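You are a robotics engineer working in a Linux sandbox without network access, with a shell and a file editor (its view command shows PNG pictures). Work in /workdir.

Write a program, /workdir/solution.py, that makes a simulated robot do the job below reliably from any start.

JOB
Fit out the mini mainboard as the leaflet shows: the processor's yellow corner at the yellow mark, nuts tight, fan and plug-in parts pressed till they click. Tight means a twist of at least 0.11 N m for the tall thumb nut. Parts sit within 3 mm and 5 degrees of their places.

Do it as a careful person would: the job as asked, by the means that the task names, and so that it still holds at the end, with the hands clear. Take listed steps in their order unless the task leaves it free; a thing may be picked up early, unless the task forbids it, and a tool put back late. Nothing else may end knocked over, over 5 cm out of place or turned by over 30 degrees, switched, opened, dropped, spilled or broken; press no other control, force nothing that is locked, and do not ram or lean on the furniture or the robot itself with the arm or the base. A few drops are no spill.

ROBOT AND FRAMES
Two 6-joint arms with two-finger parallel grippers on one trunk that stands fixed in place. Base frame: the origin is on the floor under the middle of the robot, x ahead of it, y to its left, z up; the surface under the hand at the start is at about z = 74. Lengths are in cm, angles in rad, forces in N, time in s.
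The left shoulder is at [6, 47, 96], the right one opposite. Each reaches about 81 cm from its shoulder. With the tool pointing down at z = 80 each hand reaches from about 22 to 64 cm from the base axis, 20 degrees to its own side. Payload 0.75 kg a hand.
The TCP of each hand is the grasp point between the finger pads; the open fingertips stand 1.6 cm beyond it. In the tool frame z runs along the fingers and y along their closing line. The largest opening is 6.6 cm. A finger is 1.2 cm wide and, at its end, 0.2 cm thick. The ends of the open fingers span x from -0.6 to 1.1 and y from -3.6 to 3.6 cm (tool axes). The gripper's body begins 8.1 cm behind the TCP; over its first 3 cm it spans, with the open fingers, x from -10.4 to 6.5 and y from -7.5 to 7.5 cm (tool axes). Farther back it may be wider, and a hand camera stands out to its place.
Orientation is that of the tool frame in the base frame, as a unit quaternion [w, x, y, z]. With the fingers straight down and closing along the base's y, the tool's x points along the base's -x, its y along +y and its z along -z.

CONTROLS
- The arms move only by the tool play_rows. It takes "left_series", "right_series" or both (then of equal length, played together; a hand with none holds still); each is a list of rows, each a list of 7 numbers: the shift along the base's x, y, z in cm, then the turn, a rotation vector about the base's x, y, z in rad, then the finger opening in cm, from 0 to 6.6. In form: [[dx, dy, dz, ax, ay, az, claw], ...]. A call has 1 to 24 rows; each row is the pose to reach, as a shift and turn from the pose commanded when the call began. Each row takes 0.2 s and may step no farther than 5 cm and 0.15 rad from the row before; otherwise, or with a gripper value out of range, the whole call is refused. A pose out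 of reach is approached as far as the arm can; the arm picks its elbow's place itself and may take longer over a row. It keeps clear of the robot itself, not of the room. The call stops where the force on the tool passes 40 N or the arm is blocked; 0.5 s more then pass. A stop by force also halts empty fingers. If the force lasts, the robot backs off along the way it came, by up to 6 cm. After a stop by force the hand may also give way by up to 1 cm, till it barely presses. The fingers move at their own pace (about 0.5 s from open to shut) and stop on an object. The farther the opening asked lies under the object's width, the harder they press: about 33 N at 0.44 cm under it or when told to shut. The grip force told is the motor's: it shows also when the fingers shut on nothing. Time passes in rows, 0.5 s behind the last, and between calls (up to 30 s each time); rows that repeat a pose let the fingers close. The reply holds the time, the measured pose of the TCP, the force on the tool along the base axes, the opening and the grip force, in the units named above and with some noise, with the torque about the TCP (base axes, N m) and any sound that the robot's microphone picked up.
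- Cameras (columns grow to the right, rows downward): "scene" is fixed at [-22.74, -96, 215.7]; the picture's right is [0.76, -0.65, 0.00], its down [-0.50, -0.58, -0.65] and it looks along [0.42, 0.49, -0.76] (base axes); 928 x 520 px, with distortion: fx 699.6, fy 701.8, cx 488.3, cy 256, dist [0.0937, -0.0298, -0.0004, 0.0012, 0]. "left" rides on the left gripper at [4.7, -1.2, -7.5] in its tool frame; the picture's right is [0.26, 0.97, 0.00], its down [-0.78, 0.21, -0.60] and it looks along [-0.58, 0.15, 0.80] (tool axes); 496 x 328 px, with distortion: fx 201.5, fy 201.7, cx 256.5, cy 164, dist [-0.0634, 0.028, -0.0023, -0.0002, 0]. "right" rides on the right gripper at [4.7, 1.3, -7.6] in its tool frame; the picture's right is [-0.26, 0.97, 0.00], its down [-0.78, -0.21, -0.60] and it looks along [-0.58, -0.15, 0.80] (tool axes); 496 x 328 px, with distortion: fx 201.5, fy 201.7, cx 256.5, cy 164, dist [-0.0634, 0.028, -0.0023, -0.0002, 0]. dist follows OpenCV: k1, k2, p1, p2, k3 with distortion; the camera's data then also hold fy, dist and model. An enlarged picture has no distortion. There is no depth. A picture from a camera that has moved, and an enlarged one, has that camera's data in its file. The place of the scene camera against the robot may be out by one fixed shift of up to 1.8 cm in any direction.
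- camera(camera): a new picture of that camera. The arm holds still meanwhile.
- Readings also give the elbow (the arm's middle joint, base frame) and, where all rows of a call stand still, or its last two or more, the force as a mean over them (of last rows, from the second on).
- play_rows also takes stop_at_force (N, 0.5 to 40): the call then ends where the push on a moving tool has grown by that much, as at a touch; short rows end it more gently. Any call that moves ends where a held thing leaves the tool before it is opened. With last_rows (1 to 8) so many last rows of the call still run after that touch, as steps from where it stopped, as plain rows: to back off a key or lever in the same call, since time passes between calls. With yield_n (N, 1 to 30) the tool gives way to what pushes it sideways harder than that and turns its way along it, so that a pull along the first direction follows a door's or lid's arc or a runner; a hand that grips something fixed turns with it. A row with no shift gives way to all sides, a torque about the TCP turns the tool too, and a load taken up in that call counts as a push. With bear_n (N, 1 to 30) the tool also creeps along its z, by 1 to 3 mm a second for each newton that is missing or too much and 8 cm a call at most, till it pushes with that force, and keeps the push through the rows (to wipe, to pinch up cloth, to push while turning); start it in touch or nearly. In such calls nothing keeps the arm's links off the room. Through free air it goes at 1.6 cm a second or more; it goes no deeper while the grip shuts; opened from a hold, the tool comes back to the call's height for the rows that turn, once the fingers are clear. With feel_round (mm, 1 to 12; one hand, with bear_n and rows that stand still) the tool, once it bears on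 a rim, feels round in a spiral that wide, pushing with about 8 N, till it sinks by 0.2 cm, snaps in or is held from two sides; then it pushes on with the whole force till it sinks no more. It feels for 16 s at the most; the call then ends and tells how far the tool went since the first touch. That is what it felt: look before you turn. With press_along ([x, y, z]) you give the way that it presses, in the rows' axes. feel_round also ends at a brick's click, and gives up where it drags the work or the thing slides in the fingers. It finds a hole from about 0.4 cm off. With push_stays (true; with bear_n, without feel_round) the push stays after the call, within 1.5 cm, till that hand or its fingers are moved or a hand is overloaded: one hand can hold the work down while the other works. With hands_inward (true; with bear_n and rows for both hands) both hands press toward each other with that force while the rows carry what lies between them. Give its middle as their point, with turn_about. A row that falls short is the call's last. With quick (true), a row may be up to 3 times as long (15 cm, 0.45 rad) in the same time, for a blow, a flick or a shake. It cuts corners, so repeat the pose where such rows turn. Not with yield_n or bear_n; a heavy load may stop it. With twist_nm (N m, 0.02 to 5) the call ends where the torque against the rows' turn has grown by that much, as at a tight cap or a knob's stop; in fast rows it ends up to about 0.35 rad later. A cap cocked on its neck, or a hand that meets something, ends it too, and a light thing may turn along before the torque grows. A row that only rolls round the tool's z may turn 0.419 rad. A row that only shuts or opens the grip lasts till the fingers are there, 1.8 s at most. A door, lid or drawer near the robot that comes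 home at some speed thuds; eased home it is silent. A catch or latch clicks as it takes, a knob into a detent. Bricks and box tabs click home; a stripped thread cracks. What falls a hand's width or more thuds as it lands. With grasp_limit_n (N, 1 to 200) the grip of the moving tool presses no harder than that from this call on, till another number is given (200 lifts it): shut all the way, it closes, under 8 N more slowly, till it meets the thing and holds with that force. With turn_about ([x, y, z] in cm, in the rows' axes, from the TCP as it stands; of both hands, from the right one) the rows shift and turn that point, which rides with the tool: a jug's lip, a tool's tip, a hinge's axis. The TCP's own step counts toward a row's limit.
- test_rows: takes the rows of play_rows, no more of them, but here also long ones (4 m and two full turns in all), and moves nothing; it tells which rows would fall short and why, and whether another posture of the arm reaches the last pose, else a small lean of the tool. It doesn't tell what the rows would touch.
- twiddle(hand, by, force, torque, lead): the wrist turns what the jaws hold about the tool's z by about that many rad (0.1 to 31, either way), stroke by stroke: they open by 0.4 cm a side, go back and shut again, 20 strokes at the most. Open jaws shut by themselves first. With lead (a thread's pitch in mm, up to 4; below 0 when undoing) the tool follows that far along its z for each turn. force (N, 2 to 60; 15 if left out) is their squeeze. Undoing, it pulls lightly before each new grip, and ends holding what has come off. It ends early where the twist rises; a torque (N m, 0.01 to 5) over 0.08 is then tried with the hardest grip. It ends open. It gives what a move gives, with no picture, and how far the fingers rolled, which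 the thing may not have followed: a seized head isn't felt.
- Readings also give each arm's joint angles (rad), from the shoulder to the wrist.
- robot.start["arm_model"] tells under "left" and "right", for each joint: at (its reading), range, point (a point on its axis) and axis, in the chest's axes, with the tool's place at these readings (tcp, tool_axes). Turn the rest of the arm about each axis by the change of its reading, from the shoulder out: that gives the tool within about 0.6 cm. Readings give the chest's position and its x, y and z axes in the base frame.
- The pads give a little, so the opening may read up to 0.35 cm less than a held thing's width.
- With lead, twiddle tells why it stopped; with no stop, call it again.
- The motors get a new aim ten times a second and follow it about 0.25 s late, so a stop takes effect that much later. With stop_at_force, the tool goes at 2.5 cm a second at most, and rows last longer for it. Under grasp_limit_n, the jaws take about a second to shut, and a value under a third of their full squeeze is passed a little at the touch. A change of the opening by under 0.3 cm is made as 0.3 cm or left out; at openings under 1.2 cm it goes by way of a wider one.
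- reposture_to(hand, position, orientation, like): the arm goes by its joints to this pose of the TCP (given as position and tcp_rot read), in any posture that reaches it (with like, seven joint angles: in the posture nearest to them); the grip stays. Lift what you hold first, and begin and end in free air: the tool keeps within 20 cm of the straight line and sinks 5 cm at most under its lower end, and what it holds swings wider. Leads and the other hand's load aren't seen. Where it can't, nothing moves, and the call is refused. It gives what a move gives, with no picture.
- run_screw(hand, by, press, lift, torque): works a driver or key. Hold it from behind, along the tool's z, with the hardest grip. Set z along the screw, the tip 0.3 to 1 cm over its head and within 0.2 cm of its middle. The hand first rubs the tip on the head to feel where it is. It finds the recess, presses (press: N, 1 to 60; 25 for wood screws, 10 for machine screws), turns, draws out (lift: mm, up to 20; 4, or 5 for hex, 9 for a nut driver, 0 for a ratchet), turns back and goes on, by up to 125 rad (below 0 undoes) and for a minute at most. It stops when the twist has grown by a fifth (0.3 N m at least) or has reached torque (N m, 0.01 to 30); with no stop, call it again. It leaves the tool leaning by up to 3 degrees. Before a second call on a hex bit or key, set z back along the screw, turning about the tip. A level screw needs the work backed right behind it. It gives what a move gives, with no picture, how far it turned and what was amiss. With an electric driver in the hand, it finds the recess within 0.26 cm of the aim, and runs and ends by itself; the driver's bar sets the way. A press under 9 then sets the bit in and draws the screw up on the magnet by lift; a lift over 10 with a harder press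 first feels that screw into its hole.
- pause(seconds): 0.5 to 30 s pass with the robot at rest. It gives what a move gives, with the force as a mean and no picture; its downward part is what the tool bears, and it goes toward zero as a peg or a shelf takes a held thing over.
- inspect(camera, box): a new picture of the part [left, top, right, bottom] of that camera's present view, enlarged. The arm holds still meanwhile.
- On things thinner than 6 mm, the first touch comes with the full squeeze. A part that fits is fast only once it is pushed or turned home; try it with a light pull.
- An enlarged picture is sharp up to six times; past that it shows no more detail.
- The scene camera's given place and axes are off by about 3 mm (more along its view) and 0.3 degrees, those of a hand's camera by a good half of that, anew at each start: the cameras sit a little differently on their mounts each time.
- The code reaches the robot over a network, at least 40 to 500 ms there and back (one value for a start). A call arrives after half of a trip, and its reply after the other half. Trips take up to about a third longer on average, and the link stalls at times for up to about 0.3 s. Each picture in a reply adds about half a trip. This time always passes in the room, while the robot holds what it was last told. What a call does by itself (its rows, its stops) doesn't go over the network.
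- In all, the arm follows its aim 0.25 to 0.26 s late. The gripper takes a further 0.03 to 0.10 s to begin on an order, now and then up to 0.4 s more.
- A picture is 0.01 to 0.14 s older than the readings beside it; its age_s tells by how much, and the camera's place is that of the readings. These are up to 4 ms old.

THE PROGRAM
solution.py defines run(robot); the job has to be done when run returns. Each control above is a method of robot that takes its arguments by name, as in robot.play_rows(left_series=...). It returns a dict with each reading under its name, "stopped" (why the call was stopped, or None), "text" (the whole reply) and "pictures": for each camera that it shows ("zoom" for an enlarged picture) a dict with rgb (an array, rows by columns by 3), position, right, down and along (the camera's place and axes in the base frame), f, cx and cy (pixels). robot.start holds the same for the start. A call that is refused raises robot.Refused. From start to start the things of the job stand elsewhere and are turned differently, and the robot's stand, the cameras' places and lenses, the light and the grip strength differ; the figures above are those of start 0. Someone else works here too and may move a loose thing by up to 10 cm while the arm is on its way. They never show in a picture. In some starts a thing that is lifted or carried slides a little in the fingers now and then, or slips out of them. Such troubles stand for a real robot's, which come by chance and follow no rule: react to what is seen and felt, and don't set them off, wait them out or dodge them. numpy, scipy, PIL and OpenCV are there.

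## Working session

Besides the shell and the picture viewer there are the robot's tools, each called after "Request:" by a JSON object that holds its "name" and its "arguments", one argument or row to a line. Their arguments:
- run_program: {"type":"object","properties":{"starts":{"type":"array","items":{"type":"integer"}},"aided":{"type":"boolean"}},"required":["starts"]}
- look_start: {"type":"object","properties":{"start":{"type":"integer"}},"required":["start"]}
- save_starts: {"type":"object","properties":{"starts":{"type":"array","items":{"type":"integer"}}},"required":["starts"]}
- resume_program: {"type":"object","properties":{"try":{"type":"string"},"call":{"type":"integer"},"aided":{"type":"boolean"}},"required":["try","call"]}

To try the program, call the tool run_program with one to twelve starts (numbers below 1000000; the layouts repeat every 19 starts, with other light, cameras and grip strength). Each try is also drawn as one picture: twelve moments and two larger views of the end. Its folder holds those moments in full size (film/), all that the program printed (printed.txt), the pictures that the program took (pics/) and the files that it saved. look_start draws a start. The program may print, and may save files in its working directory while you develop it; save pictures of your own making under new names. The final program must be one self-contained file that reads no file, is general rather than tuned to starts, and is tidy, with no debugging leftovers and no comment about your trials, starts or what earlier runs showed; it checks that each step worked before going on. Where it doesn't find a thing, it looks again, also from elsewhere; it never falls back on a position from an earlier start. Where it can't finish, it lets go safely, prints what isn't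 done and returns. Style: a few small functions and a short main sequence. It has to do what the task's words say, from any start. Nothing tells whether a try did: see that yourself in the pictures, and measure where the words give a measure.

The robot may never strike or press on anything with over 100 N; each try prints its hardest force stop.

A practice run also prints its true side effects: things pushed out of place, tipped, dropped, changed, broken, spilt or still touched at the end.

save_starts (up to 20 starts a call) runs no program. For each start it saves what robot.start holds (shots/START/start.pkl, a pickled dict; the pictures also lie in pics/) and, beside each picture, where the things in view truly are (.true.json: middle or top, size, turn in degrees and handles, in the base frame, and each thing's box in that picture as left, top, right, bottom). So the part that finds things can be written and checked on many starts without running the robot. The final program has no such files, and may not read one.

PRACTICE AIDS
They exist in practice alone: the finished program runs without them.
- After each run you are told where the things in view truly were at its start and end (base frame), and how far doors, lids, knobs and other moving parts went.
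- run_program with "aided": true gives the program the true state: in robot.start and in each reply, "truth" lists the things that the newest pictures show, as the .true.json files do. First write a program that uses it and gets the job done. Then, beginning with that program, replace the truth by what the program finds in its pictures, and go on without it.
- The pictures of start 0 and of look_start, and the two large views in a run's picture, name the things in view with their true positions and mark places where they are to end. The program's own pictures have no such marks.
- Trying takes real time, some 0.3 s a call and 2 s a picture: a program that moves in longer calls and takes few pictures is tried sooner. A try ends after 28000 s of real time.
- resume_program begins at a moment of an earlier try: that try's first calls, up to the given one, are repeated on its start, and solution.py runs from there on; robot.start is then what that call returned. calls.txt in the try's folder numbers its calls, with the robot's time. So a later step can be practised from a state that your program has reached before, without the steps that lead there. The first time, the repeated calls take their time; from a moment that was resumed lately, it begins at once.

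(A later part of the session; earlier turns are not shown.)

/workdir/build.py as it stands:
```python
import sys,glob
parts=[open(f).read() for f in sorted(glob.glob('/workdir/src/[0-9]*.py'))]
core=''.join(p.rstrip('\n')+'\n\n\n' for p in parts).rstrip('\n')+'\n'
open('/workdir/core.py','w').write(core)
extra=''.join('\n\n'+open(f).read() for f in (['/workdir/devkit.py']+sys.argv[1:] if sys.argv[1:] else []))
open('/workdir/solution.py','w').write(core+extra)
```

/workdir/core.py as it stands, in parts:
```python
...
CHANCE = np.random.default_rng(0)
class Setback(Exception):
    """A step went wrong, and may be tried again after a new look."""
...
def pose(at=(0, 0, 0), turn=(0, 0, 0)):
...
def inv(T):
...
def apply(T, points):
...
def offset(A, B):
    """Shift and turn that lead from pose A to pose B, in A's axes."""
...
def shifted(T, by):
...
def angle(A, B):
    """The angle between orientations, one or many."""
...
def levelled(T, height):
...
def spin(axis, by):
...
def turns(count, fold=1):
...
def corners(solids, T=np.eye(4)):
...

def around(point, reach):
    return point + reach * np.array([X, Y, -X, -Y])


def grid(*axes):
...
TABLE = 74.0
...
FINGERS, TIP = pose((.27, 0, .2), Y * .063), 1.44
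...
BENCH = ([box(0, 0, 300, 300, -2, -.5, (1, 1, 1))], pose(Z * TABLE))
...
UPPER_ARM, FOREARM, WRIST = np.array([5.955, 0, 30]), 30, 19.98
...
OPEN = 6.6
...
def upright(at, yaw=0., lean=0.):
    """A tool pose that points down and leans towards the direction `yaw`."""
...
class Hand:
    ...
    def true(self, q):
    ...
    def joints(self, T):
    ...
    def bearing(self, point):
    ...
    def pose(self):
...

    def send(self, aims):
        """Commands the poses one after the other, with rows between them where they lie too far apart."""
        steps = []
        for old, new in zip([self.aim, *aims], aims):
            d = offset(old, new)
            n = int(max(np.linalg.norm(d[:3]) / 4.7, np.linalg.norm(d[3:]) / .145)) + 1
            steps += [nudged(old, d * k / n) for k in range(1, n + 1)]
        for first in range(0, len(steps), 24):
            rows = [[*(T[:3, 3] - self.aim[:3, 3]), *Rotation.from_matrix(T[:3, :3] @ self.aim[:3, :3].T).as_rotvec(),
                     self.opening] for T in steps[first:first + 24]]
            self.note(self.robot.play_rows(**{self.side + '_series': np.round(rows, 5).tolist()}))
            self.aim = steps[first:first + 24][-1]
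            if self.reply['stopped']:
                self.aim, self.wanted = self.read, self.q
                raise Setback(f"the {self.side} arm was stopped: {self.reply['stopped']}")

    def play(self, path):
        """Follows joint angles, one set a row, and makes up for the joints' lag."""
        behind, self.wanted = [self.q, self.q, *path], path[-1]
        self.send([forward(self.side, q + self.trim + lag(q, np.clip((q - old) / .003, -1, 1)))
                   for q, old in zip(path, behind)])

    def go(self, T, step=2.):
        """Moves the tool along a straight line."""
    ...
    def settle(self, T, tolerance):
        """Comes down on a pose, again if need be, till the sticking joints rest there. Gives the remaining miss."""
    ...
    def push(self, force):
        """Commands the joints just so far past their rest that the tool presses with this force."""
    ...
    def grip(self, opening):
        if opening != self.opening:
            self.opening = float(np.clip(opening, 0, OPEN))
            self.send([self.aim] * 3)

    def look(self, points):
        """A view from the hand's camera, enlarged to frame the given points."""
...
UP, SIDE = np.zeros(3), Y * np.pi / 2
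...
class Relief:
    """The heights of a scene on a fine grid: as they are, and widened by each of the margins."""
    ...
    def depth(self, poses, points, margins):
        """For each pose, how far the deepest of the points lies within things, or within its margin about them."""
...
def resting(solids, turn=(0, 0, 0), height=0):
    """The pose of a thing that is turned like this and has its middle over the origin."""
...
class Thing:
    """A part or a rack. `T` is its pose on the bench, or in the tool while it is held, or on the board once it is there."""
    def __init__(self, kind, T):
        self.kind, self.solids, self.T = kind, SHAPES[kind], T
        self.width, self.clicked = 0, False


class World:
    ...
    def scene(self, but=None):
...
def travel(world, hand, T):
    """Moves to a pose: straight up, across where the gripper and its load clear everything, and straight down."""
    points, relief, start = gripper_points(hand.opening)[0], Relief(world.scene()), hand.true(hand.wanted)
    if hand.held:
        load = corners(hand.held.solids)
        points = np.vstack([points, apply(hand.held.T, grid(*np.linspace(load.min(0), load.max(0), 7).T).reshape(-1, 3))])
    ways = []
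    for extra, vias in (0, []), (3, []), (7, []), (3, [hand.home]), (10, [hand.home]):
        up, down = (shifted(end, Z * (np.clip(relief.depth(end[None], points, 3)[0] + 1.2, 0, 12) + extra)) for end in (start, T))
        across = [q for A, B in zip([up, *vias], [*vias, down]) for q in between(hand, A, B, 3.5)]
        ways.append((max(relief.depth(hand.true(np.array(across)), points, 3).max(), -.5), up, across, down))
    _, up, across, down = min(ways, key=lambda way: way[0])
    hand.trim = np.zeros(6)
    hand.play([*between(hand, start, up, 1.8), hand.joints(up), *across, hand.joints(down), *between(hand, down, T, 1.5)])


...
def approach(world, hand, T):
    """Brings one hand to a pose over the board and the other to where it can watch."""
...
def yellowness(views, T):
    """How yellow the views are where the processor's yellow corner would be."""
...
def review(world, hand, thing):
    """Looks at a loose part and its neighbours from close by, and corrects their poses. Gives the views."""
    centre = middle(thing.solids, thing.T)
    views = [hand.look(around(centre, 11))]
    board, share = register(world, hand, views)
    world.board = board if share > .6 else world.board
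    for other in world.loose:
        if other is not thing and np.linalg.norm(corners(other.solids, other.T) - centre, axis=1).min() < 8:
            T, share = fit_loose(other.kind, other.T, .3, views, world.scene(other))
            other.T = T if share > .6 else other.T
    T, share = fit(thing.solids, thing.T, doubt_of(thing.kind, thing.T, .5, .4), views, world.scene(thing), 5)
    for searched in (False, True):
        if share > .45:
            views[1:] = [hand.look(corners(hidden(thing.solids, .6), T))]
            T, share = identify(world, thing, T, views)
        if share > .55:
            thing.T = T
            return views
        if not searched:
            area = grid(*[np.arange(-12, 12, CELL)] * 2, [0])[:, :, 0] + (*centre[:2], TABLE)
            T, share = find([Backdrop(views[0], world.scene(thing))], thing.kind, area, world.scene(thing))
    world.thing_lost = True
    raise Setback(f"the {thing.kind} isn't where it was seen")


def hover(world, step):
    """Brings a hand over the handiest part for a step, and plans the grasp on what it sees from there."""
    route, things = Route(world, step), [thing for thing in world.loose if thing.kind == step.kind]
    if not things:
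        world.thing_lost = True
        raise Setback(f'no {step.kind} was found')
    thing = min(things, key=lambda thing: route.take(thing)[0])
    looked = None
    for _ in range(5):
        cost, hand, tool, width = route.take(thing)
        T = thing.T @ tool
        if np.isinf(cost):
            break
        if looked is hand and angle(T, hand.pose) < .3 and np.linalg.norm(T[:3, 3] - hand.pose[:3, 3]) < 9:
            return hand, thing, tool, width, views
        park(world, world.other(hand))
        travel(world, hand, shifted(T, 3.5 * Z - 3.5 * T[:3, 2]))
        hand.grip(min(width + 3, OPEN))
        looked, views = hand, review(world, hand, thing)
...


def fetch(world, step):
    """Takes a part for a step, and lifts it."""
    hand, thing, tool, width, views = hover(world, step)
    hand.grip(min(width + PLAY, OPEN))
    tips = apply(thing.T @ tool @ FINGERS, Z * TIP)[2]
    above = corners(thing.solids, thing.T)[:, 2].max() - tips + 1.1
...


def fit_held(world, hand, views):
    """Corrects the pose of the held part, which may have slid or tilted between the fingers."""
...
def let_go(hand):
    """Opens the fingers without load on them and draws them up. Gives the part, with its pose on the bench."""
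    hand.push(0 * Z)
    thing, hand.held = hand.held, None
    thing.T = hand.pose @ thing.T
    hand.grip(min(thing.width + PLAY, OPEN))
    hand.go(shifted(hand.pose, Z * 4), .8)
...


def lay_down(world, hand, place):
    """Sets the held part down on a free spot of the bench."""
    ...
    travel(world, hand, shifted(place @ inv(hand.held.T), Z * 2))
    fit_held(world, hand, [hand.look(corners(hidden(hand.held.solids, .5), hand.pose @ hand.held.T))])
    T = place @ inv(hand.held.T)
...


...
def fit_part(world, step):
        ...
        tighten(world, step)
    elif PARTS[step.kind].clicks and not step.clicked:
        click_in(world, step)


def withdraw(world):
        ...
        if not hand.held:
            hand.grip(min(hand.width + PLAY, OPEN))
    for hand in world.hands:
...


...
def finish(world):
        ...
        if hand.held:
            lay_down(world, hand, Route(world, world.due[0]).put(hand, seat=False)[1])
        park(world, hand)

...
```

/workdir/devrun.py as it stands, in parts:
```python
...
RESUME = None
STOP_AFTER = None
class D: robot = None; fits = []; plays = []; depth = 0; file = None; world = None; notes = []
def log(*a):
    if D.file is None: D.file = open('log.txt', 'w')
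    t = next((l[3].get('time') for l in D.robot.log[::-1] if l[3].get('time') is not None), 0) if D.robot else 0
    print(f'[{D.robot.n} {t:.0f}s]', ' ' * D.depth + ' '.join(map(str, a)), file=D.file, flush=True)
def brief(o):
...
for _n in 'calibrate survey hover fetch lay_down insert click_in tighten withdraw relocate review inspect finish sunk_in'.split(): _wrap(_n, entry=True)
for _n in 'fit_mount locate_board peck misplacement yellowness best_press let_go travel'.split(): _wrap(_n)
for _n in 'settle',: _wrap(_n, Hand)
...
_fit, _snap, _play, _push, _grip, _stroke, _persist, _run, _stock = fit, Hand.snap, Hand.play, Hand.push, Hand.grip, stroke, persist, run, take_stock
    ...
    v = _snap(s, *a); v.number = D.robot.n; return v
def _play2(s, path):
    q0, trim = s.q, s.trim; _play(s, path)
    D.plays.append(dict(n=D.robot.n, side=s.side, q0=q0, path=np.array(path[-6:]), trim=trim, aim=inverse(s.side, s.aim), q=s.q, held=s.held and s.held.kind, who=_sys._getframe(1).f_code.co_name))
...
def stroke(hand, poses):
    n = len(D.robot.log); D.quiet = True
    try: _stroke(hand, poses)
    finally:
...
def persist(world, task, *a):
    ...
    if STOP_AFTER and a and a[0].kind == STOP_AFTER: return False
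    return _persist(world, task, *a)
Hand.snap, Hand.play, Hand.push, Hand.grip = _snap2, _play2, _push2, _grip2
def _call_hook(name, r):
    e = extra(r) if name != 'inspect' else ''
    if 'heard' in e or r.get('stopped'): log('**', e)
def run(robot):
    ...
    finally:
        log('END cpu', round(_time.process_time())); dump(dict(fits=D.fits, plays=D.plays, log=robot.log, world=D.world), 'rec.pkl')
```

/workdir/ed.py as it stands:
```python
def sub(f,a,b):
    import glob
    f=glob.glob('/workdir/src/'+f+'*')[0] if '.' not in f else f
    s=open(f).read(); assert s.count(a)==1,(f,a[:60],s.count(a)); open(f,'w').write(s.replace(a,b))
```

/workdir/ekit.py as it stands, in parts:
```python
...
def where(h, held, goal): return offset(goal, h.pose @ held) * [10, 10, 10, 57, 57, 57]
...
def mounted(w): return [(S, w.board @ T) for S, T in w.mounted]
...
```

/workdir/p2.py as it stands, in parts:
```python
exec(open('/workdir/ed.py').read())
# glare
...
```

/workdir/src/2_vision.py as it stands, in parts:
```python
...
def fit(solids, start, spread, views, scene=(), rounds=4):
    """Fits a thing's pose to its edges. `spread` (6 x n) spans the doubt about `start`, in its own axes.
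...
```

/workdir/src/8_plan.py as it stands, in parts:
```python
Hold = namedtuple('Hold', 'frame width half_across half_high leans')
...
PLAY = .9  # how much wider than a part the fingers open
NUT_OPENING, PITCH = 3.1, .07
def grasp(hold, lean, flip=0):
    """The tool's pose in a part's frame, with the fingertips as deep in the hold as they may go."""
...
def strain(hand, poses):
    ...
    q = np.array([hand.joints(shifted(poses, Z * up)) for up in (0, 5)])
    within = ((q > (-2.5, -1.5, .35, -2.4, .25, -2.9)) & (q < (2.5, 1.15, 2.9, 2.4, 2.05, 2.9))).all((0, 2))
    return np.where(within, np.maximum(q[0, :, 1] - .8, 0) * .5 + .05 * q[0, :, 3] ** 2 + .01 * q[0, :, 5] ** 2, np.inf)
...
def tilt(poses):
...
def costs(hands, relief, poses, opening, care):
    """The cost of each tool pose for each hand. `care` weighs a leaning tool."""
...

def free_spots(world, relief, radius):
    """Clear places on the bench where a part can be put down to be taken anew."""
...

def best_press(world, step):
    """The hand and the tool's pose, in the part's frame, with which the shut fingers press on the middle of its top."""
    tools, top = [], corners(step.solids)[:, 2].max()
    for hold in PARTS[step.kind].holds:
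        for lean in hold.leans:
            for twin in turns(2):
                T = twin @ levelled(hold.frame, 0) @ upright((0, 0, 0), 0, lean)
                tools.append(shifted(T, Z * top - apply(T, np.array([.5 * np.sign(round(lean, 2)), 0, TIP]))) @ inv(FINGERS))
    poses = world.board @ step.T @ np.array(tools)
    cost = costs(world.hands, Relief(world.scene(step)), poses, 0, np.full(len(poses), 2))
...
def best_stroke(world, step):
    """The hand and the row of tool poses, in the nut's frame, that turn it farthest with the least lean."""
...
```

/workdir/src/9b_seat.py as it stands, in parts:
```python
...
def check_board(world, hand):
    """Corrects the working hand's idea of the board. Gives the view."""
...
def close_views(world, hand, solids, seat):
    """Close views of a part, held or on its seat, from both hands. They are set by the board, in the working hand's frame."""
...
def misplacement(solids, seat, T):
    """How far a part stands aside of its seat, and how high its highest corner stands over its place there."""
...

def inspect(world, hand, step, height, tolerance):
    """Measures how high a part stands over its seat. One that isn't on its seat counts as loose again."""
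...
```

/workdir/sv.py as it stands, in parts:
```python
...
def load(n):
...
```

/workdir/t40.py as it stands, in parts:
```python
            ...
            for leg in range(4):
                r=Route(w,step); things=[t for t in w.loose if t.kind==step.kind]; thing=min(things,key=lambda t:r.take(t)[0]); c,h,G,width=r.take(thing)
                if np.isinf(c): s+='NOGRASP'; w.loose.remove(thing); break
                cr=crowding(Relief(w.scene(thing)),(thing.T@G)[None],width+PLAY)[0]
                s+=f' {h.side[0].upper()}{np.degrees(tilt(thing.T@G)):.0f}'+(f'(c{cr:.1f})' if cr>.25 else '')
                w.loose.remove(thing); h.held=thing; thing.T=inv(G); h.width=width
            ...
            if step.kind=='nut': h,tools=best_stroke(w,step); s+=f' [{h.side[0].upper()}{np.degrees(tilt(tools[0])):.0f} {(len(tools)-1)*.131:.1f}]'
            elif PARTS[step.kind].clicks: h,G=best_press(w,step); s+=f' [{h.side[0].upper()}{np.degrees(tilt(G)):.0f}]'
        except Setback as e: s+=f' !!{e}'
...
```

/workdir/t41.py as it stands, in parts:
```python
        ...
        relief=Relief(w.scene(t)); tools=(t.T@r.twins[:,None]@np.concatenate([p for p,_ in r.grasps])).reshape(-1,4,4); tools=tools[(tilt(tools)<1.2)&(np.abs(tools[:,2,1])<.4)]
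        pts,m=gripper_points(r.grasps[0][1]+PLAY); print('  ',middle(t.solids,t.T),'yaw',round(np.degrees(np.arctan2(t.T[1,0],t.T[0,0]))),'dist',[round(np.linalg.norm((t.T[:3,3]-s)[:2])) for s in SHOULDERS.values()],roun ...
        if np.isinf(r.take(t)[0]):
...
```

View /workdir/tmp/a.png

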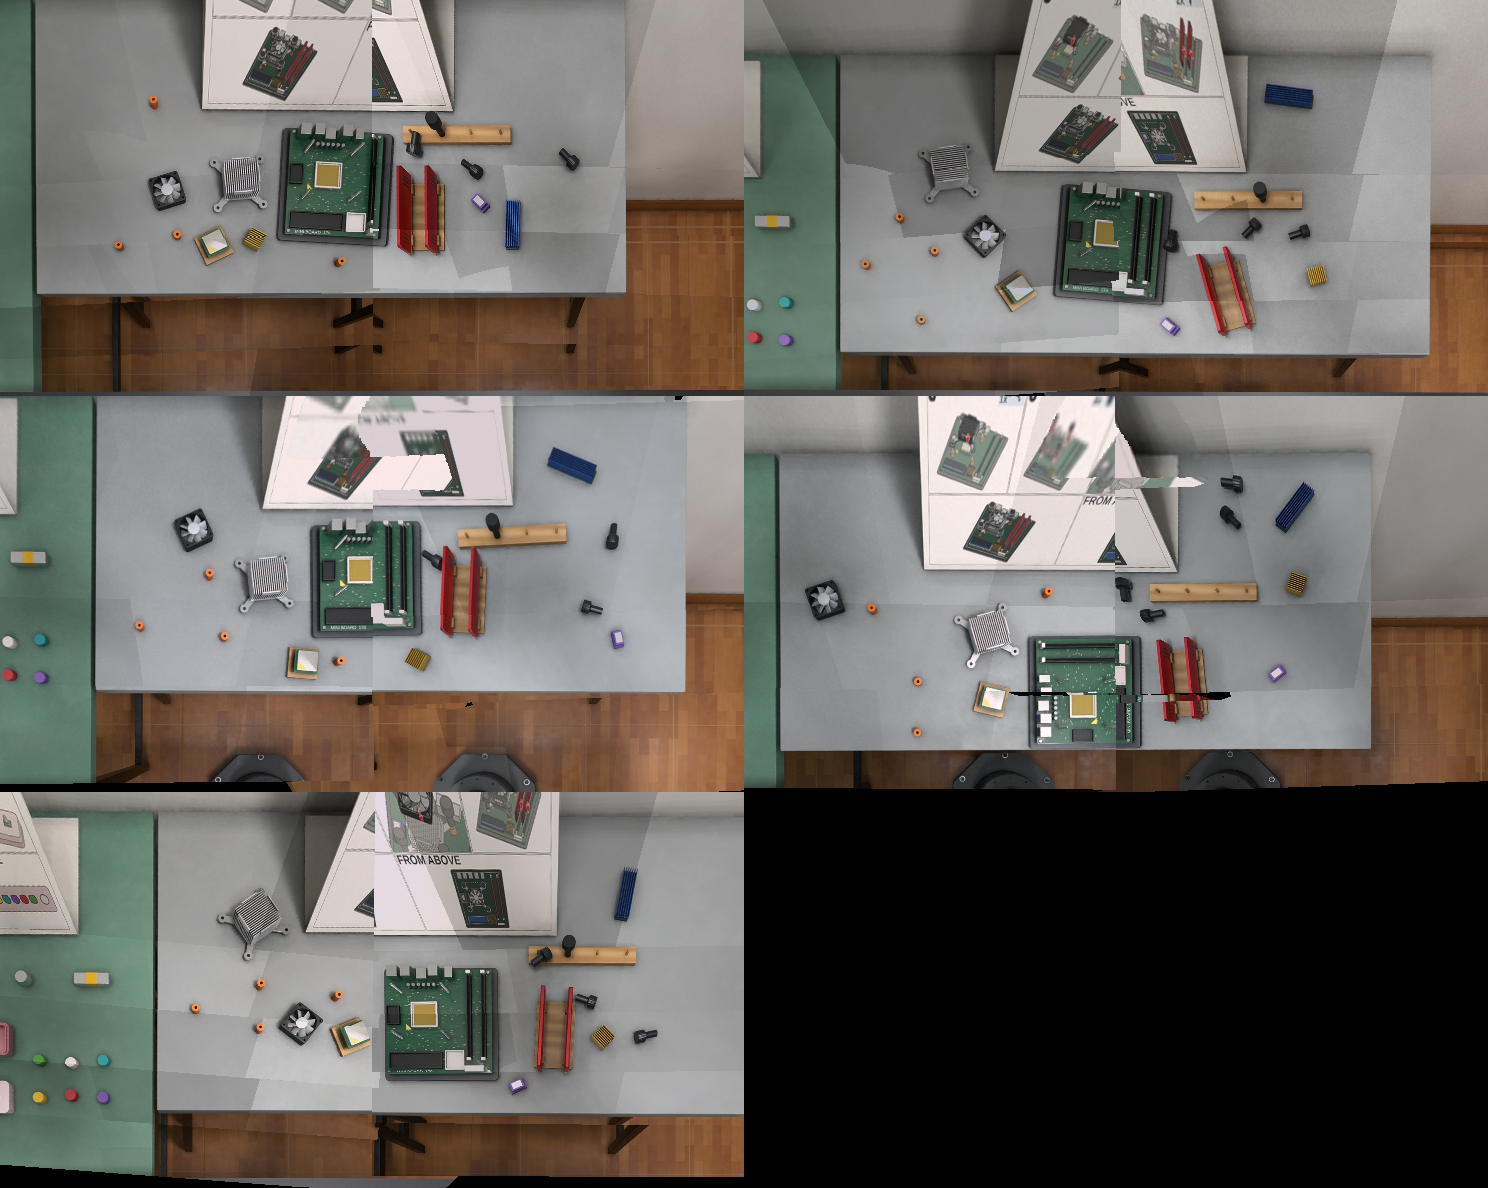

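```bash
cd /workdir; cat > p3.py <<'E'
exec(open('/workdir/ed.py').read())
import re
sub('1_', "def around(", '''def cloud(solids, grow=0.):
    """Points all through the box that holds a thing."""
    points = corners(solids)
    return grid(*np.linspace(points.min(0) - grow, points.max(0) + grow, 7).T).reshape(-1, 3)


def around(''')
s=open('src/8_plan.py').read()
a=s.index("Hold = "); b=s.index("PLAY = ")
s='''Hold = namedtuple('Hold', 'frame width half_across half_high leans cost rough', defaults=(0, False))
Part = namedtuple('Part', 'fold holds rim inside free rest clicks')
LEANS, ALL_ROUND = np.linspace(-.96, .96, 13), np.linspace(-np.pi, np.pi, 40, endpoint=False)


def hold(yaw, width, low, high, half_across=9., leans=LEANS, along=0):
    """A band on two opposite faces of a part within which the fingertips may lie."""
    frame = pose(turn=Z * yaw) @ pose((along, 0, (low + high) / 2))
    return Hold(frame, width, half_across, (high - low) / 2, leans, .15 * abs(along))


def square_holds(width, low, high):
    return [hold(0, width, low, high), hold(np.pi / 2, width, low, high)]


SKEW_HOLDS = [Hold(pose((along, 0, .8), X * .26), 2.38, 9, .3, LEANS, 1, True) for along in (-2, 0, 2)]  # for more reach
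PARTS = {  # heights over the seat: a miss lands at `rim`, a hit gets below `inside`, is let go at `free` and stays below `rest`
    'processor': Part(1, square_holds(3.16, .28, .58), .19, .1, 0, .04, False),
    'heat sink': Part(2, square_holds(2.6, .55, 1.69), .25, .19, 0, .17, True),
    'drive': Part(2, [hold(0, 2.2, .55, 1.2, along=along) for along in (0, 2)] + SKEW_HOLDS, .25, .19, 0, .17, True),
    'radio': Part(2, [hold(0, 2.8, .35, .6), hold(np.pi / 2, 1.6, .35, .6)], .25, .19, 0, .17, True),
    'spacer': Part(24, [hold(0, 1.23, .3, 1.2, .55, ALL_ROUND)], 2.6, 2.3, 1.5, .1, False),
    'cooler': Part(2, square_holds(5.48, 1.7, 2.79), 1.4, 1.1, .2, .1, False),
    'nut': Part(24, [hold(0, 1.97, 1.95, 3.45, .7, ALL_ROUND), Hold(pose(Z * 1.65, X * np.pi / 2), 3.3, .55, .5, [0])],
                1.24, 1.05, .65, .8, False),
    'fan': Part(4, [hold(0, 5, .45, 1.2)], .23, .18, 0, .17, True),
    'memory': Part(2, [hold(np.pi / 2, .68, 1.9, 3.2, along=along) for along in (0, 2, 4)], .51, .41, 0, .37, True)}
'''+s[b:]
s=s.replace("(q < (2.5, 1.15,","(q < (2.5, 1.19,")
a=s.index("def free_spots"); b=s.index("def best_press")
s=s[:a]+'''def free_places(world, relief, step):
    """Poses on clear spots of the bench in which a part can be put down to be taken anew. Memory would fall over."""
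    solids, fold = step.solids, PARTS[step.kind].fold
    rests = np.array([*turns(24 // fold, fold) @ resting(solids), *turns(12)[:12 * (fold > 4)] @ resting(solids, SIDE)])
    radius = np.linalg.norm(corners(solids, rests[-1])[:, :2], axis=1).max()
    spots = apply(world.table, grid(np.arange(radius + 2, 32, 1.5), np.arange(-42, 42, 1.5), [0]).reshape(-1, 3))
    places = np.array([shifted(rests, spot) for spot in spots])
    clear = relief.depth(places.reshape(-1, 4, 4), cloud(solids, .4), 3).reshape(len(spots), -1) < 1.45
    remoteness = np.linalg.norm((spots - [30, 0, TABLE]) * (1.5, 1, 0), axis=1) - 12 * clear.mean(1) + 999 * ~clear.any(1)
    chosen = []
    for _ in range(10 * (step.kind != 'memory')):
        best = remoteness.argmin()
        chosen += list(places[best, clear[best]])
        remoteness[np.linalg.norm(spots - spots[best], axis=1) < 6] = np.inf
    return chosen


class Route:
    """The cheapest way to bring a part to its seat: by one grasp, or by several with stops on the bench between them."""
    STOP = .7

    def __init__(self, world, step):
        self.world, part = world, PARTS[step.kind]
        self.relief, self.twins = Relief(world.scene()), turns(part.fold)
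        self.grasps = [(np.array([grasp(hold, lean, flip) for lean in hold.leans for flip in (0, np.pi)]), hold)
                       for hold in part.holds]
        seat = shifted(levelled(world.board, TABLE) @ step.T, Z * part.free)
        self.places = np.array([seat, *free_places(world, self.relief, step)])
        self.is_seat = np.arange(len(self.places)) == 0
        cost = self.rate(self.relief, self.places, self.grasps, self.is_seat).min(2)
        self.after_place = np.where(self.is_seat, 0, np.inf)
        for _ in range(4):
            self.after_grasp = (cost + self.after_place[:, None]).min(1)
            self.after_place[1:] = (cost + self.after_grasp[:, None]).min((0, 2))[1:] + self.STOP

    def rate(self, relief, places, grasps, is_seat):
        """Costs by hand, place, twin of the part's pose there, and grasp."""
        rated = []
        for poses, hold in grasps:
            tools = places[:, None, None] @ self.twins[:, None] @ poses
            seated = np.repeat(is_seat, tools[0].size // 16)
            cost = costs(self.world.hands, relief, tools.reshape(-1, 4, 4), hold.width + PLAY, 1 + seated) + hold.cost
            cost[:, seated & hold.rough] = np.inf
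            rated.append(cost.reshape(-1, *tools.shape[:3]))
        return np.concatenate(rated, -1)

    def take(self, thing):
        """The cost, the hand, the tool's pose in the part's frame and the hold of the best grasp on a loose part."""
        relief = Relief(self.world.scene(thing), min(TABLE, corners(thing.solids, thing.T)[:, 2].min()))
        tools = self.twins[:, None] @ np.concatenate([poses for poses, _ in self.grasps])
        cost = self.rate(relief, thing.T[None], self.grasps, [False])[:, 0] + self.after_grasp[:, None]
        cost += [.1 * np.minimum(angle(hand.pose, thing.T @ tools) * 8, 2) for hand in self.world.hands]
        cost += np.random.default_rng(self.world.setbacks).uniform(0, .15 * self.world.setbacks, cost.shape[::2])[:, None]
        hand, twin, number = np.unravel_index(cost.argmin(), cost.shape)
        holds = [hold for poses, hold in self.grasps for _ in poses]
        return cost.min(), self.world.hands[hand], tools[twin, number], holds[number]

    def put(self, hand):
        """Whether the held part can go to its seat now, and the pose in which it is best let go."""
        cost = self.rate(self.relief, self.places, [(inv(hand.held.T)[None], hand.held.hold)], self.is_seat)
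        cost = cost[self.world.hands.index(hand), ..., 0] + self.after_place[:, None]
        if np.isinf(cost.min()):
            return False, hand.held.origin
        place, twin = np.unravel_index(cost.argmin(), cost.shape)
        return place == 0, self.places[place] @ self.twins[twin]


'''+s[b:]
s=s.replace('''    for hold in PARTS[step.kind].holds:
        for lean in hold.leans:
            for twin in turns(2):
                T = twin @ levelled(hold.frame, 0) @ upright((0, 0, 0), 0, lean)
                tools.append(shifted(T, Z * top - apply(T, np.array([.5 * np.sign(round(lean, 2)), 0, TIP]))) @ inv(FINGERS))
''','''    for yaw in np.arange(8) * np.pi / 4 if step.kind != 'memory' else (-np.pi / 2, np.pi / 2):
        for lean in LEANS[1:-1]:
            T = upright((0, 0, 0), yaw, lean)
            tools.append(shifted(T, Z * top - apply(T, np.array([.5 * np.sign(round(lean, 2)), 0, TIP]))) @ inv(FINGERS))
''')
open('src/8_plan.py','w').write(s)
sub('7_', "        self.width, self.clicked = 0, False\n", "        self.width, self.hold, self.origin, self.fast = 0, None, None, False\n")
sub('9_', """        load = corners(hand.held.solids)
        points = np.vstack([points, apply(hand.held.T, grid(*np.linspace(load.min(0), load.max(0), 7).T).reshape(-1, 3))])
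""", "        points = np.vstack([points, apply(hand.held.T, cloud(hand.held.solids))])\n")
sub('9_', "cost, hand, tool, width = route.take(thing)", "cost, hand, tool, thing.hold = route.take(thing)")
sub('9_', "return hand, thing, tool, width, views", "return hand, thing, tool, views")
sub('9_', "hand.grip(min(width + 3, OPEN))", "hand.grip(thing.hold.width + 3)")
sub('9_', """    hand, thing, tool, width, views = hover(world, step)
    hand.grip(min(width + PLAY, OPEN))
""", """    hand, thing, tool, views = hover(world, step)
    width = thing.hold.width
    hand.grip(width + PLAY)
""")
sub('9_', "    thing.T = T\n    for higher in (0, .15):\n        hand.grip(min(width + PLAY, OPEN))", "    thing.T = thing.origin = T\n    for higher in (0, .15):\n        hand.grip(width + PLAY)")
sub('9_', "hand.grip(min(thing.width + PLAY, OPEN))", "hand.grip(thing.width + PLAY)")
sub('9_', '''    """Opens the fingers without load on them and draws them up. Gives the part, with its pose on the bench."""
    hand.push(0 * Z)''', '''    """Opens the fingers with no side load on them and draws them up. Gives the part, with its pose on the bench."""
    hand.push(-2 * Z)''')
sub('9_', '''    fit_held(world, hand, [hand.look(''', '''    if not hand.held.hold.rough:
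        fit_held(world, hand, [hand.look(''')
sub('4_', """        if opening != self.opening:
            self.opening = float(np.clip(opening, 0, OPEN))
""", """        if min(opening, OPEN) != self.opening:
            self.opening = float(min(opening, OPEN))
""")
sub('4_', "def send(self, aims):", "def send(self, aims, quick=False):")
sub('4_', "np.linalg.norm(d[3:]) / .145)) + 1", "np.linalg.norm(d[3:]) / (.4 if quick else .145))) + 1")
sub('4_', "self.robot.play_rows(**{self.side + '_series': np.round(rows, 5).tolist()})", "self.robot.play_rows(**{self.side + '_series': np.round(rows, 5).tolist()}, quick=quick)")
sub('4_', "def play(self, path):", "def play(self, path, quick=False):")
sub('4_', "for q, old in zip(path, behind)])", "for q, old in zip(path, behind)], quick)")
s=open('src/9b_seat.py').read()
a=s.index("def inspect")
s=s[:a]+'''def inspect(world, hand, step, height):
    """Measures how high a part stands over its seat. One that is neither fast nor on its seat counts as loose again."""
    views, seat = close_views(world, hand, step.solids, step.T), world.board @ step.T
    T, share = fit(step.solids, shifted(seat, Z * height), np.array([.1, .1, .15, .03, .03, .02]), views,
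                   [(BENCH[0], world.board), *world.scene(step)], 5)
    aside, lift = misplacement(step.solids, seat, T)
    wrong_way = step.kind == 'processor' and yellowness(views, T) < .1
    if not step.fast and (share < .3 or aside > .17 or lift > PARTS[step.kind].rest + .09 or wrong_way):
        world.mounted.remove(step)
        world.loose.append(Thing(step.kind, T))
        raise Setback(f"the {step.kind} doesn't sit on its seat")
    return (inv(seat) @ T)[2, 3]


def outward(hand, T):
    return spin(Z, hand.bearing(T[:3, 3] - WRIST * T[:3, 2])) @ X


def peck(hand, goal, part, short, toe=np.eye(4)):
    """Lines the held part's toe up over its goal, by the joints that swing it sideways, and dips it with the others.

    It comes down `short` of the goal, since the soft arm slides outward on what it meets. Gives the miss."""
    T, still = goal @ inv(hand.held.T), [0, 3, 5]
    goal, held, out = goal @ toe, hand.held.T @ toe, outward(hand, T)
    across, reach = np.cross(Z, out), min(np.abs(corners(hand.held.solids)[:, :2]).max() * .6, 2.5) * (part.fold < 24)
    start, end = (hand.joints(shifted(T, Z * (part.rim + up) - out * (short + up / 4.5))) for up in (.45, 0))
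    start[still] = end[still]
    above, bias = hand.true(start), np.zeros(2)
    hand.settle(above, .15)
    for again in range(8):
        end[still] = hand.q[still]
        landing = hand.true(end) @ held
        miss = np.array([across @ (landing - goal)[:3, 3], offset(goal, landing)[5]])
        if np.hypot(*miss * (1, reach)) < .035:
            break
        bias -= .4 * miss * bool(again)
        aim = goal @ pose(turn=Z * bias[1]) @ inv(goal) @ shifted(above, across * bias[0])
        hand.play([hand.joints(shifted(aim, (across + Z) * back)) for back in (.6, .6, .48, .36, .24, .12, 0)])
    start[still] = end[still] = hand.q[still]
    hand.play(list(np.linspace(start, end + (end - start) * (part.rim - part.inside + .2) / .45, 5)[1:]))
    return (hand.pose @ held - goal)[:3, 3]


def tuck(hand, goal, part, short):
    """Sets the far end of a memory module into its slot, slides it up to the slot's end and lowers the near end."""
    way = np.sign(goal[:3, 1] @ outward(hand, goal @ inv(hand.held.T)))
    toe = pose(Y * way * 6.65)

    def slanted(along, height, slant):
        return goal @ toe @ pose((0, way * along, height), -X * way * slant) @ inv(toe)

    peck(hand, slanted(-.45, 0, .055), part, short, toe)
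    for along, slant in (.25, .055), (.2, 0):
        hand.go(slanted(along, .26, slant) @ inv(hand.held.T), .12)
    return (hand.pose @ hand.held.T - goal)[:3, 3]


def sunk_in(world, hand, seat, part):
    """Takes a part that seems to have entered farther in, and tells whether it truly is in."""
    if part.free:
        hand.wanted = hand.q
        hand.go(shifted(world.board @ seat @ inv(hand.held.T), Z * part.free), .3)
        return (hand.pose @ hand.held.T - world.board @ seat)[2, 3] < (part.free + part.inside) / 2
    hand.push(-Z * (10 if part.clicks else 5))
    hand.push(-Z * 3)
    fit_held(world, hand, close_views(world, hand, hand.held.solids, seat))
    return misplacement(hand.held.solids, world.board @ seat, hand.pose @ hand.held.T)[1] < part.inside + .03


def shortfall(attempt):
    return .11 + CHANCE.normal() * min(.02 * attempt, .06)


def insert(world, hand, step, place):
    """Feels the held part into its seat and lets it go there."""
    part, thing = PARTS[step.kind], hand.held
    seat = step.T @ min(turns(part.fold), key=lambda twin: angle(world.board @ step.T @ twin, place))
    approach(world, hand, shifted(world.board @ seat @ inv(thing.T), Z * (part.rim + 6)))
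    check_board(world, hand)
    hand.heard = False
    for attempt in range(12):
        if attempt % 3 == 0 or step.kind == 'memory':
            hand.go(shifted(world.board @ seat @ inv(thing.T), Z * (part.rim + 1.1)), 1)
            fit_held(world, hand, close_views(world, hand, thing.solids, seat))
        goal = shifted(world.board @ seat, CHANCE.normal(size=3) * (1, 1, 0) * min(.01 * attempt, .05))
        miss = (tuck if step.kind == 'memory' else peck)(hand, goal, part, shortfall(attempt))
        if miss[2] < part.inside + .05 * (not part.free) and sunk_in(world, hand, seat, part):
            let_go(hand)
            world.mounted.append(step)
            step.fast = hand.heard
            return inspect(world, hand, step, part.rest / 2)
    raise Setback(f"the {step.kind} didn't go in")


def click_in(world, step):
    """Presses on a part with the fingertips, harder and harder, till it clicks."""
    hand, tool = best_press(world, step)
    aside = CHANCE.normal(size=3) * np.ptp(corners(step.solids), axis=0) * (.05, .05, 0) * bool(world.setbacks)
    approach(world, hand, shifted(world.board @ step.T @ tool, Z * 2.5))
    hand.grip(0)
    check_board(world, hand)
    T = world.board @ step.T @ shifted(tool, aside)
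    hand.settle(shifted(T, Z * (PARTS[step.kind].rest + .5)), .08)
    hand.heard = False
    hand.go(T, .25)
    for force in (10, 17, 22, 26, 30, 33):
        if not hand.heard:
            hand.push(-Z * force)
    step.fast |= hand.heard
    hand.push(0 * Z)
    hand.go(shifted(T, Z * 3.5))
    hand.grip(4)
    height = inspect(world, hand, step, 0)
    if height > (.2 if hand.heard else .1 if step.fast else .05):
        raise Setback(f"the {step.kind} didn't click")


def stroke(hand, poses):
    """Grips the nut, turns it through the poses, lets go and turns back. Gives the twist at the end of the turn."""
    path = list(hand.joints(poses))
    if np.linalg.norm(hand.pose[:3, 3] - poses[0, :3, 3]) > .2:
        hand.settle(poses[0], .13)
    hand.grip(0)
    if not 1.6 < hand.width < 2.15:
        raise Setback("the nut wasn't gripped")
    hand.play([*path[1:-1:2], path[-1]], quick=True)
    twist = abs(hand.reply[hand.side + '_torque'][2])
    hand.grip(NUT_OPENING)
    hand.play([*path[-2:0:-2], path[0]], quick=True)
    return twist


def tighten(world, step):
    """Screws a nut down with the hardest grip, and on till the fingers have slid round it for a turn or two."""
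    hand, tools = best_stroke(world, step)
    sweep, height, spare, twist = (len(tools) - 1) * 2 * np.pi / 48, .3, 0, 0
    approach(world, hand, shifted(world.board @ step.T @ tools[0], Z * 3.5))
    for _ in range(9):
        hand.grip(NUT_OPENING)
        hand.go(shifted(world.board @ step.T @ tools[0], Z * 3))
        height = max(inspect(world, hand, step, height), 0)
        if height < .12 and spare > (6 if twist > .125 else 14):
            return
        due = height / PITCH * 2 * np.pi
        strokes = int(np.ceil(min(due + 7, 20) / sweep))
        spare = max(spare, 0) + strokes * sweep - due
        hand.settle(shifted(world.board @ step.T @ tools[0], Z * (height + 1.4)), .15)
        for _ in range(strokes):
            height = max(height - sweep * PITCH / 2 / np.pi, 0)
            twist = stroke(hand, shifted(world.board @ step.T @ tools, Z * height))
            step.fast = True
    raise Setback("the nut didn't go down")
'''
open('src/9b_seat.py','w').write(s)
sub('9c', "elif PARTS[step.kind].clicks and not step.clicked:", "elif PARTS[step.kind].clicks:")
sub('9c', "hand.grip(min(hand.width + PLAY, OPEN))", "hand.grip(hand.width + PLAY)")
sub('9c', "lay_down(world, hand, Route(world, world.due[0]).put(hand, seat=False)[1])", "lay_down(world, hand, hand.held.origin)")
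sub('t40.py', "c,h,G,width=r.take(thing)", "c,h,G,hd=r.take(thing); width=hd.width; thing.hold=hd; thing.origin=thing.T")
sub('t40.py', "s+=f' {h.side[0].upper()}{np.degrees(tilt(thing.T@G)):.0f}'", "s+=f' {h.side[0].upper()}{np.degrees(tilt(thing.T@G)):.0f}'+('*%.1f'%hd.cost if hd.cost else '')")
sub('t41.py', "r.grasps[0][1]+PLAY", "r.grasps[0][1].width+PLAY")
E
python3 p3.py; python3 build.py; (python3 t40.py 40 26 50 & python3 t40.py 52 34; wait) 2>&1 | cut -c1-700
```

```text
40 [53.  6.] 31 s pro: L6>6 hea: L4>4 [L4] dri: R33*0.3>33(c0.3) [L4] rad: R4>4_ L13>13 [L4] spa: L13>13 spa: L22>22 spa: L13>13 spa: L13>13 coo: L13>13 nut: R17>22^ L13>13 [L21 2.1] nut: R37>40 [L32 1.6] nut: R41>49 [L4 5.6] nut: R19(c2.1)>4_ R49>41 [L15 2.5] fan: L13>13 [L13] mem: R24*0.6>24 [L31] mem: R31>31 [R31]
52 [43.  0.] 34 s pro: L4>4 hea: R4>4 [R4] dri: R16*1.0>16_ R4>4 [L4] rad: L13>13 [L4] spa: L13>13 spa: L13>13 spa: L4>4 spa: L4>4 coo: L4>4 nut: R18>23 [L4 3.9] nut: R51>41 [R15 2.1] nut: R41>50^ L4>4 [L4 5.6] nut: R11(c0.3)>4_ R49>41 [L4 4.2] fan: L3>4 [L4] mem: R4>4 [R4] mem: R4>4 [R4]
34 [53.  1.] 29 s pro: L24>24 hea: R13>13 [R13] dri: R20*1.0>20_ L4>4 [L4] rad: R4>4_ L13>13 [L13] spa: R31>31 spa: L22>22 spa: L22>22 spa: L13>13 coo: L24>24 nut: R26>31 [R32 0.9] nut: R10>13^ L22>22 [L27 1.6] nut: R18>22 [R21 1.6] nut: R26>31 [L9 2.8] fan: L24>24 [L22] mem: R22>22 [R22] mem: R13>13 [R13]
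26 [35.  5.] 38 s pro: L4>4 hea: R4>4 [R4] dri: R15>15 [R4] rad: R4>4 [L4] spa: L4>4 spa: L4>4 spa: L4>4 spa: L13>13 coo: L4>4 nut: L38>50^ L4>4 [L4 5.6] nut: R48(c1.3)>41 [L4 5.8] nut: R22>23_ R49>41 [L4 5.6] nut: R21(c0.8)>23_ R49>41 [L4 5.6] fan: L4>4 [L4] mem: R13>13 [L4] mem: R15>15 [L4]
50 [ 45. -12.] 35 s pro: R13>13 hea: R4>4 [R4] dri: R13>13 [R4] rad: R4>4 [R4] spa: L13>13_ R13>13 spa: L13>13_ R13>13 spa: L13>13_ R4>4 spa: L13>13 coo: L40>40 nut: R8>13 [R4 5.6] nut: R42>40 [R9 2.5] nut: R4>4_ R49>41 [R4 5.6] nut: R10>4_ R49>41 [R4 5.6] fan: L3>4_ R4>4 [R4] mem: R4>4 [R4] mem: R4>4 [R4]
```

```bash
cd /workdir; cat > p4.py <<'E'
exec(open('/workdir/ed.py').read())
sub('devrun.py', "STOP_AFTER = None\n", "STOP_AFTER = None\nONLY = None\nMINUTES = 80\nATTEMPTS = 4\nRANDOM = True\n")
sub('devrun.py', "'fit_mount locate_board peck ", "'fit_mount locate_board peck tuck ")
sub('devrun.py', "def _play2(s, path):\n    q0, trim = s.q, s.trim; _play(s, path)", "def _play2(s, path, quick=False):\n    q0, trim = s.q, s.trim; _play(s, path, quick)")
sub('devrun.py', "    try: _stroke(hand, poses)", "    try: return _stroke(hand, poses)")
sub('devrun.py', """    return _persist(world, task, *a)
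""", """    if ONLY and a and a[0].kind not in ONLY: return True
    def limited(world, *a):
        if world.setbacks >= ATTEMPTS and a: raise GiveUp()
        return task(world, *a)
    try: return _persist(world, limited, *a)
    except GiveUp:
        log('GAVE UP', a[0].kind); D.notes.append(a[0].kind); _persist(world, finish)
        return a[0].kind not in ('processor', 'spacer', 'cooler') or skip_stack(world)
class GiveUp(Exception): pass
def skip_stack(world):
    world.due[1:] = [s for s in world.due[1:] if s.kind not in ('cooler', 'nut', 'fan')]; return True
if RANDOM:
    _dice = np.random.default_rng()
    def shortfall(attempt): return _dice.uniform(0, .22)
D.t0 = _time.time()
""")
sub('devrun.py', "    e = extra(r) if name", "    if _time.time() - D.t0 > MINUTES * 60: raise TimeoutError('dev budget')\n    e = extra(r) if name")
sub('devrun.py', "log('**', e)", "log('**', _re.sub(r'(left|right) joints allow[^|]*\\|? ?', '', e))")
sub('devrun.py', "log('END cpu', round(_time.process_time()));", "log('END cpu', round(_time.process_time())); print('gave up', D.notes, 'calls', robot.n, 'min', round((_time.time() - D.t0) / 60));")
E
python3 p4.py; python3 build.py devrun.py; python3 -m pyflakes core.py 2>&1 | head; python3 -c "
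exec(open('solution.py').read())"; (for i in $(seq 1 12); do sleep 60; top -bn1 | head -12 | tail -7 | cut -c1-90; done > tmp/top.txt 2>&1 &)
```

```text
python3.13: No module named pyflakes
```

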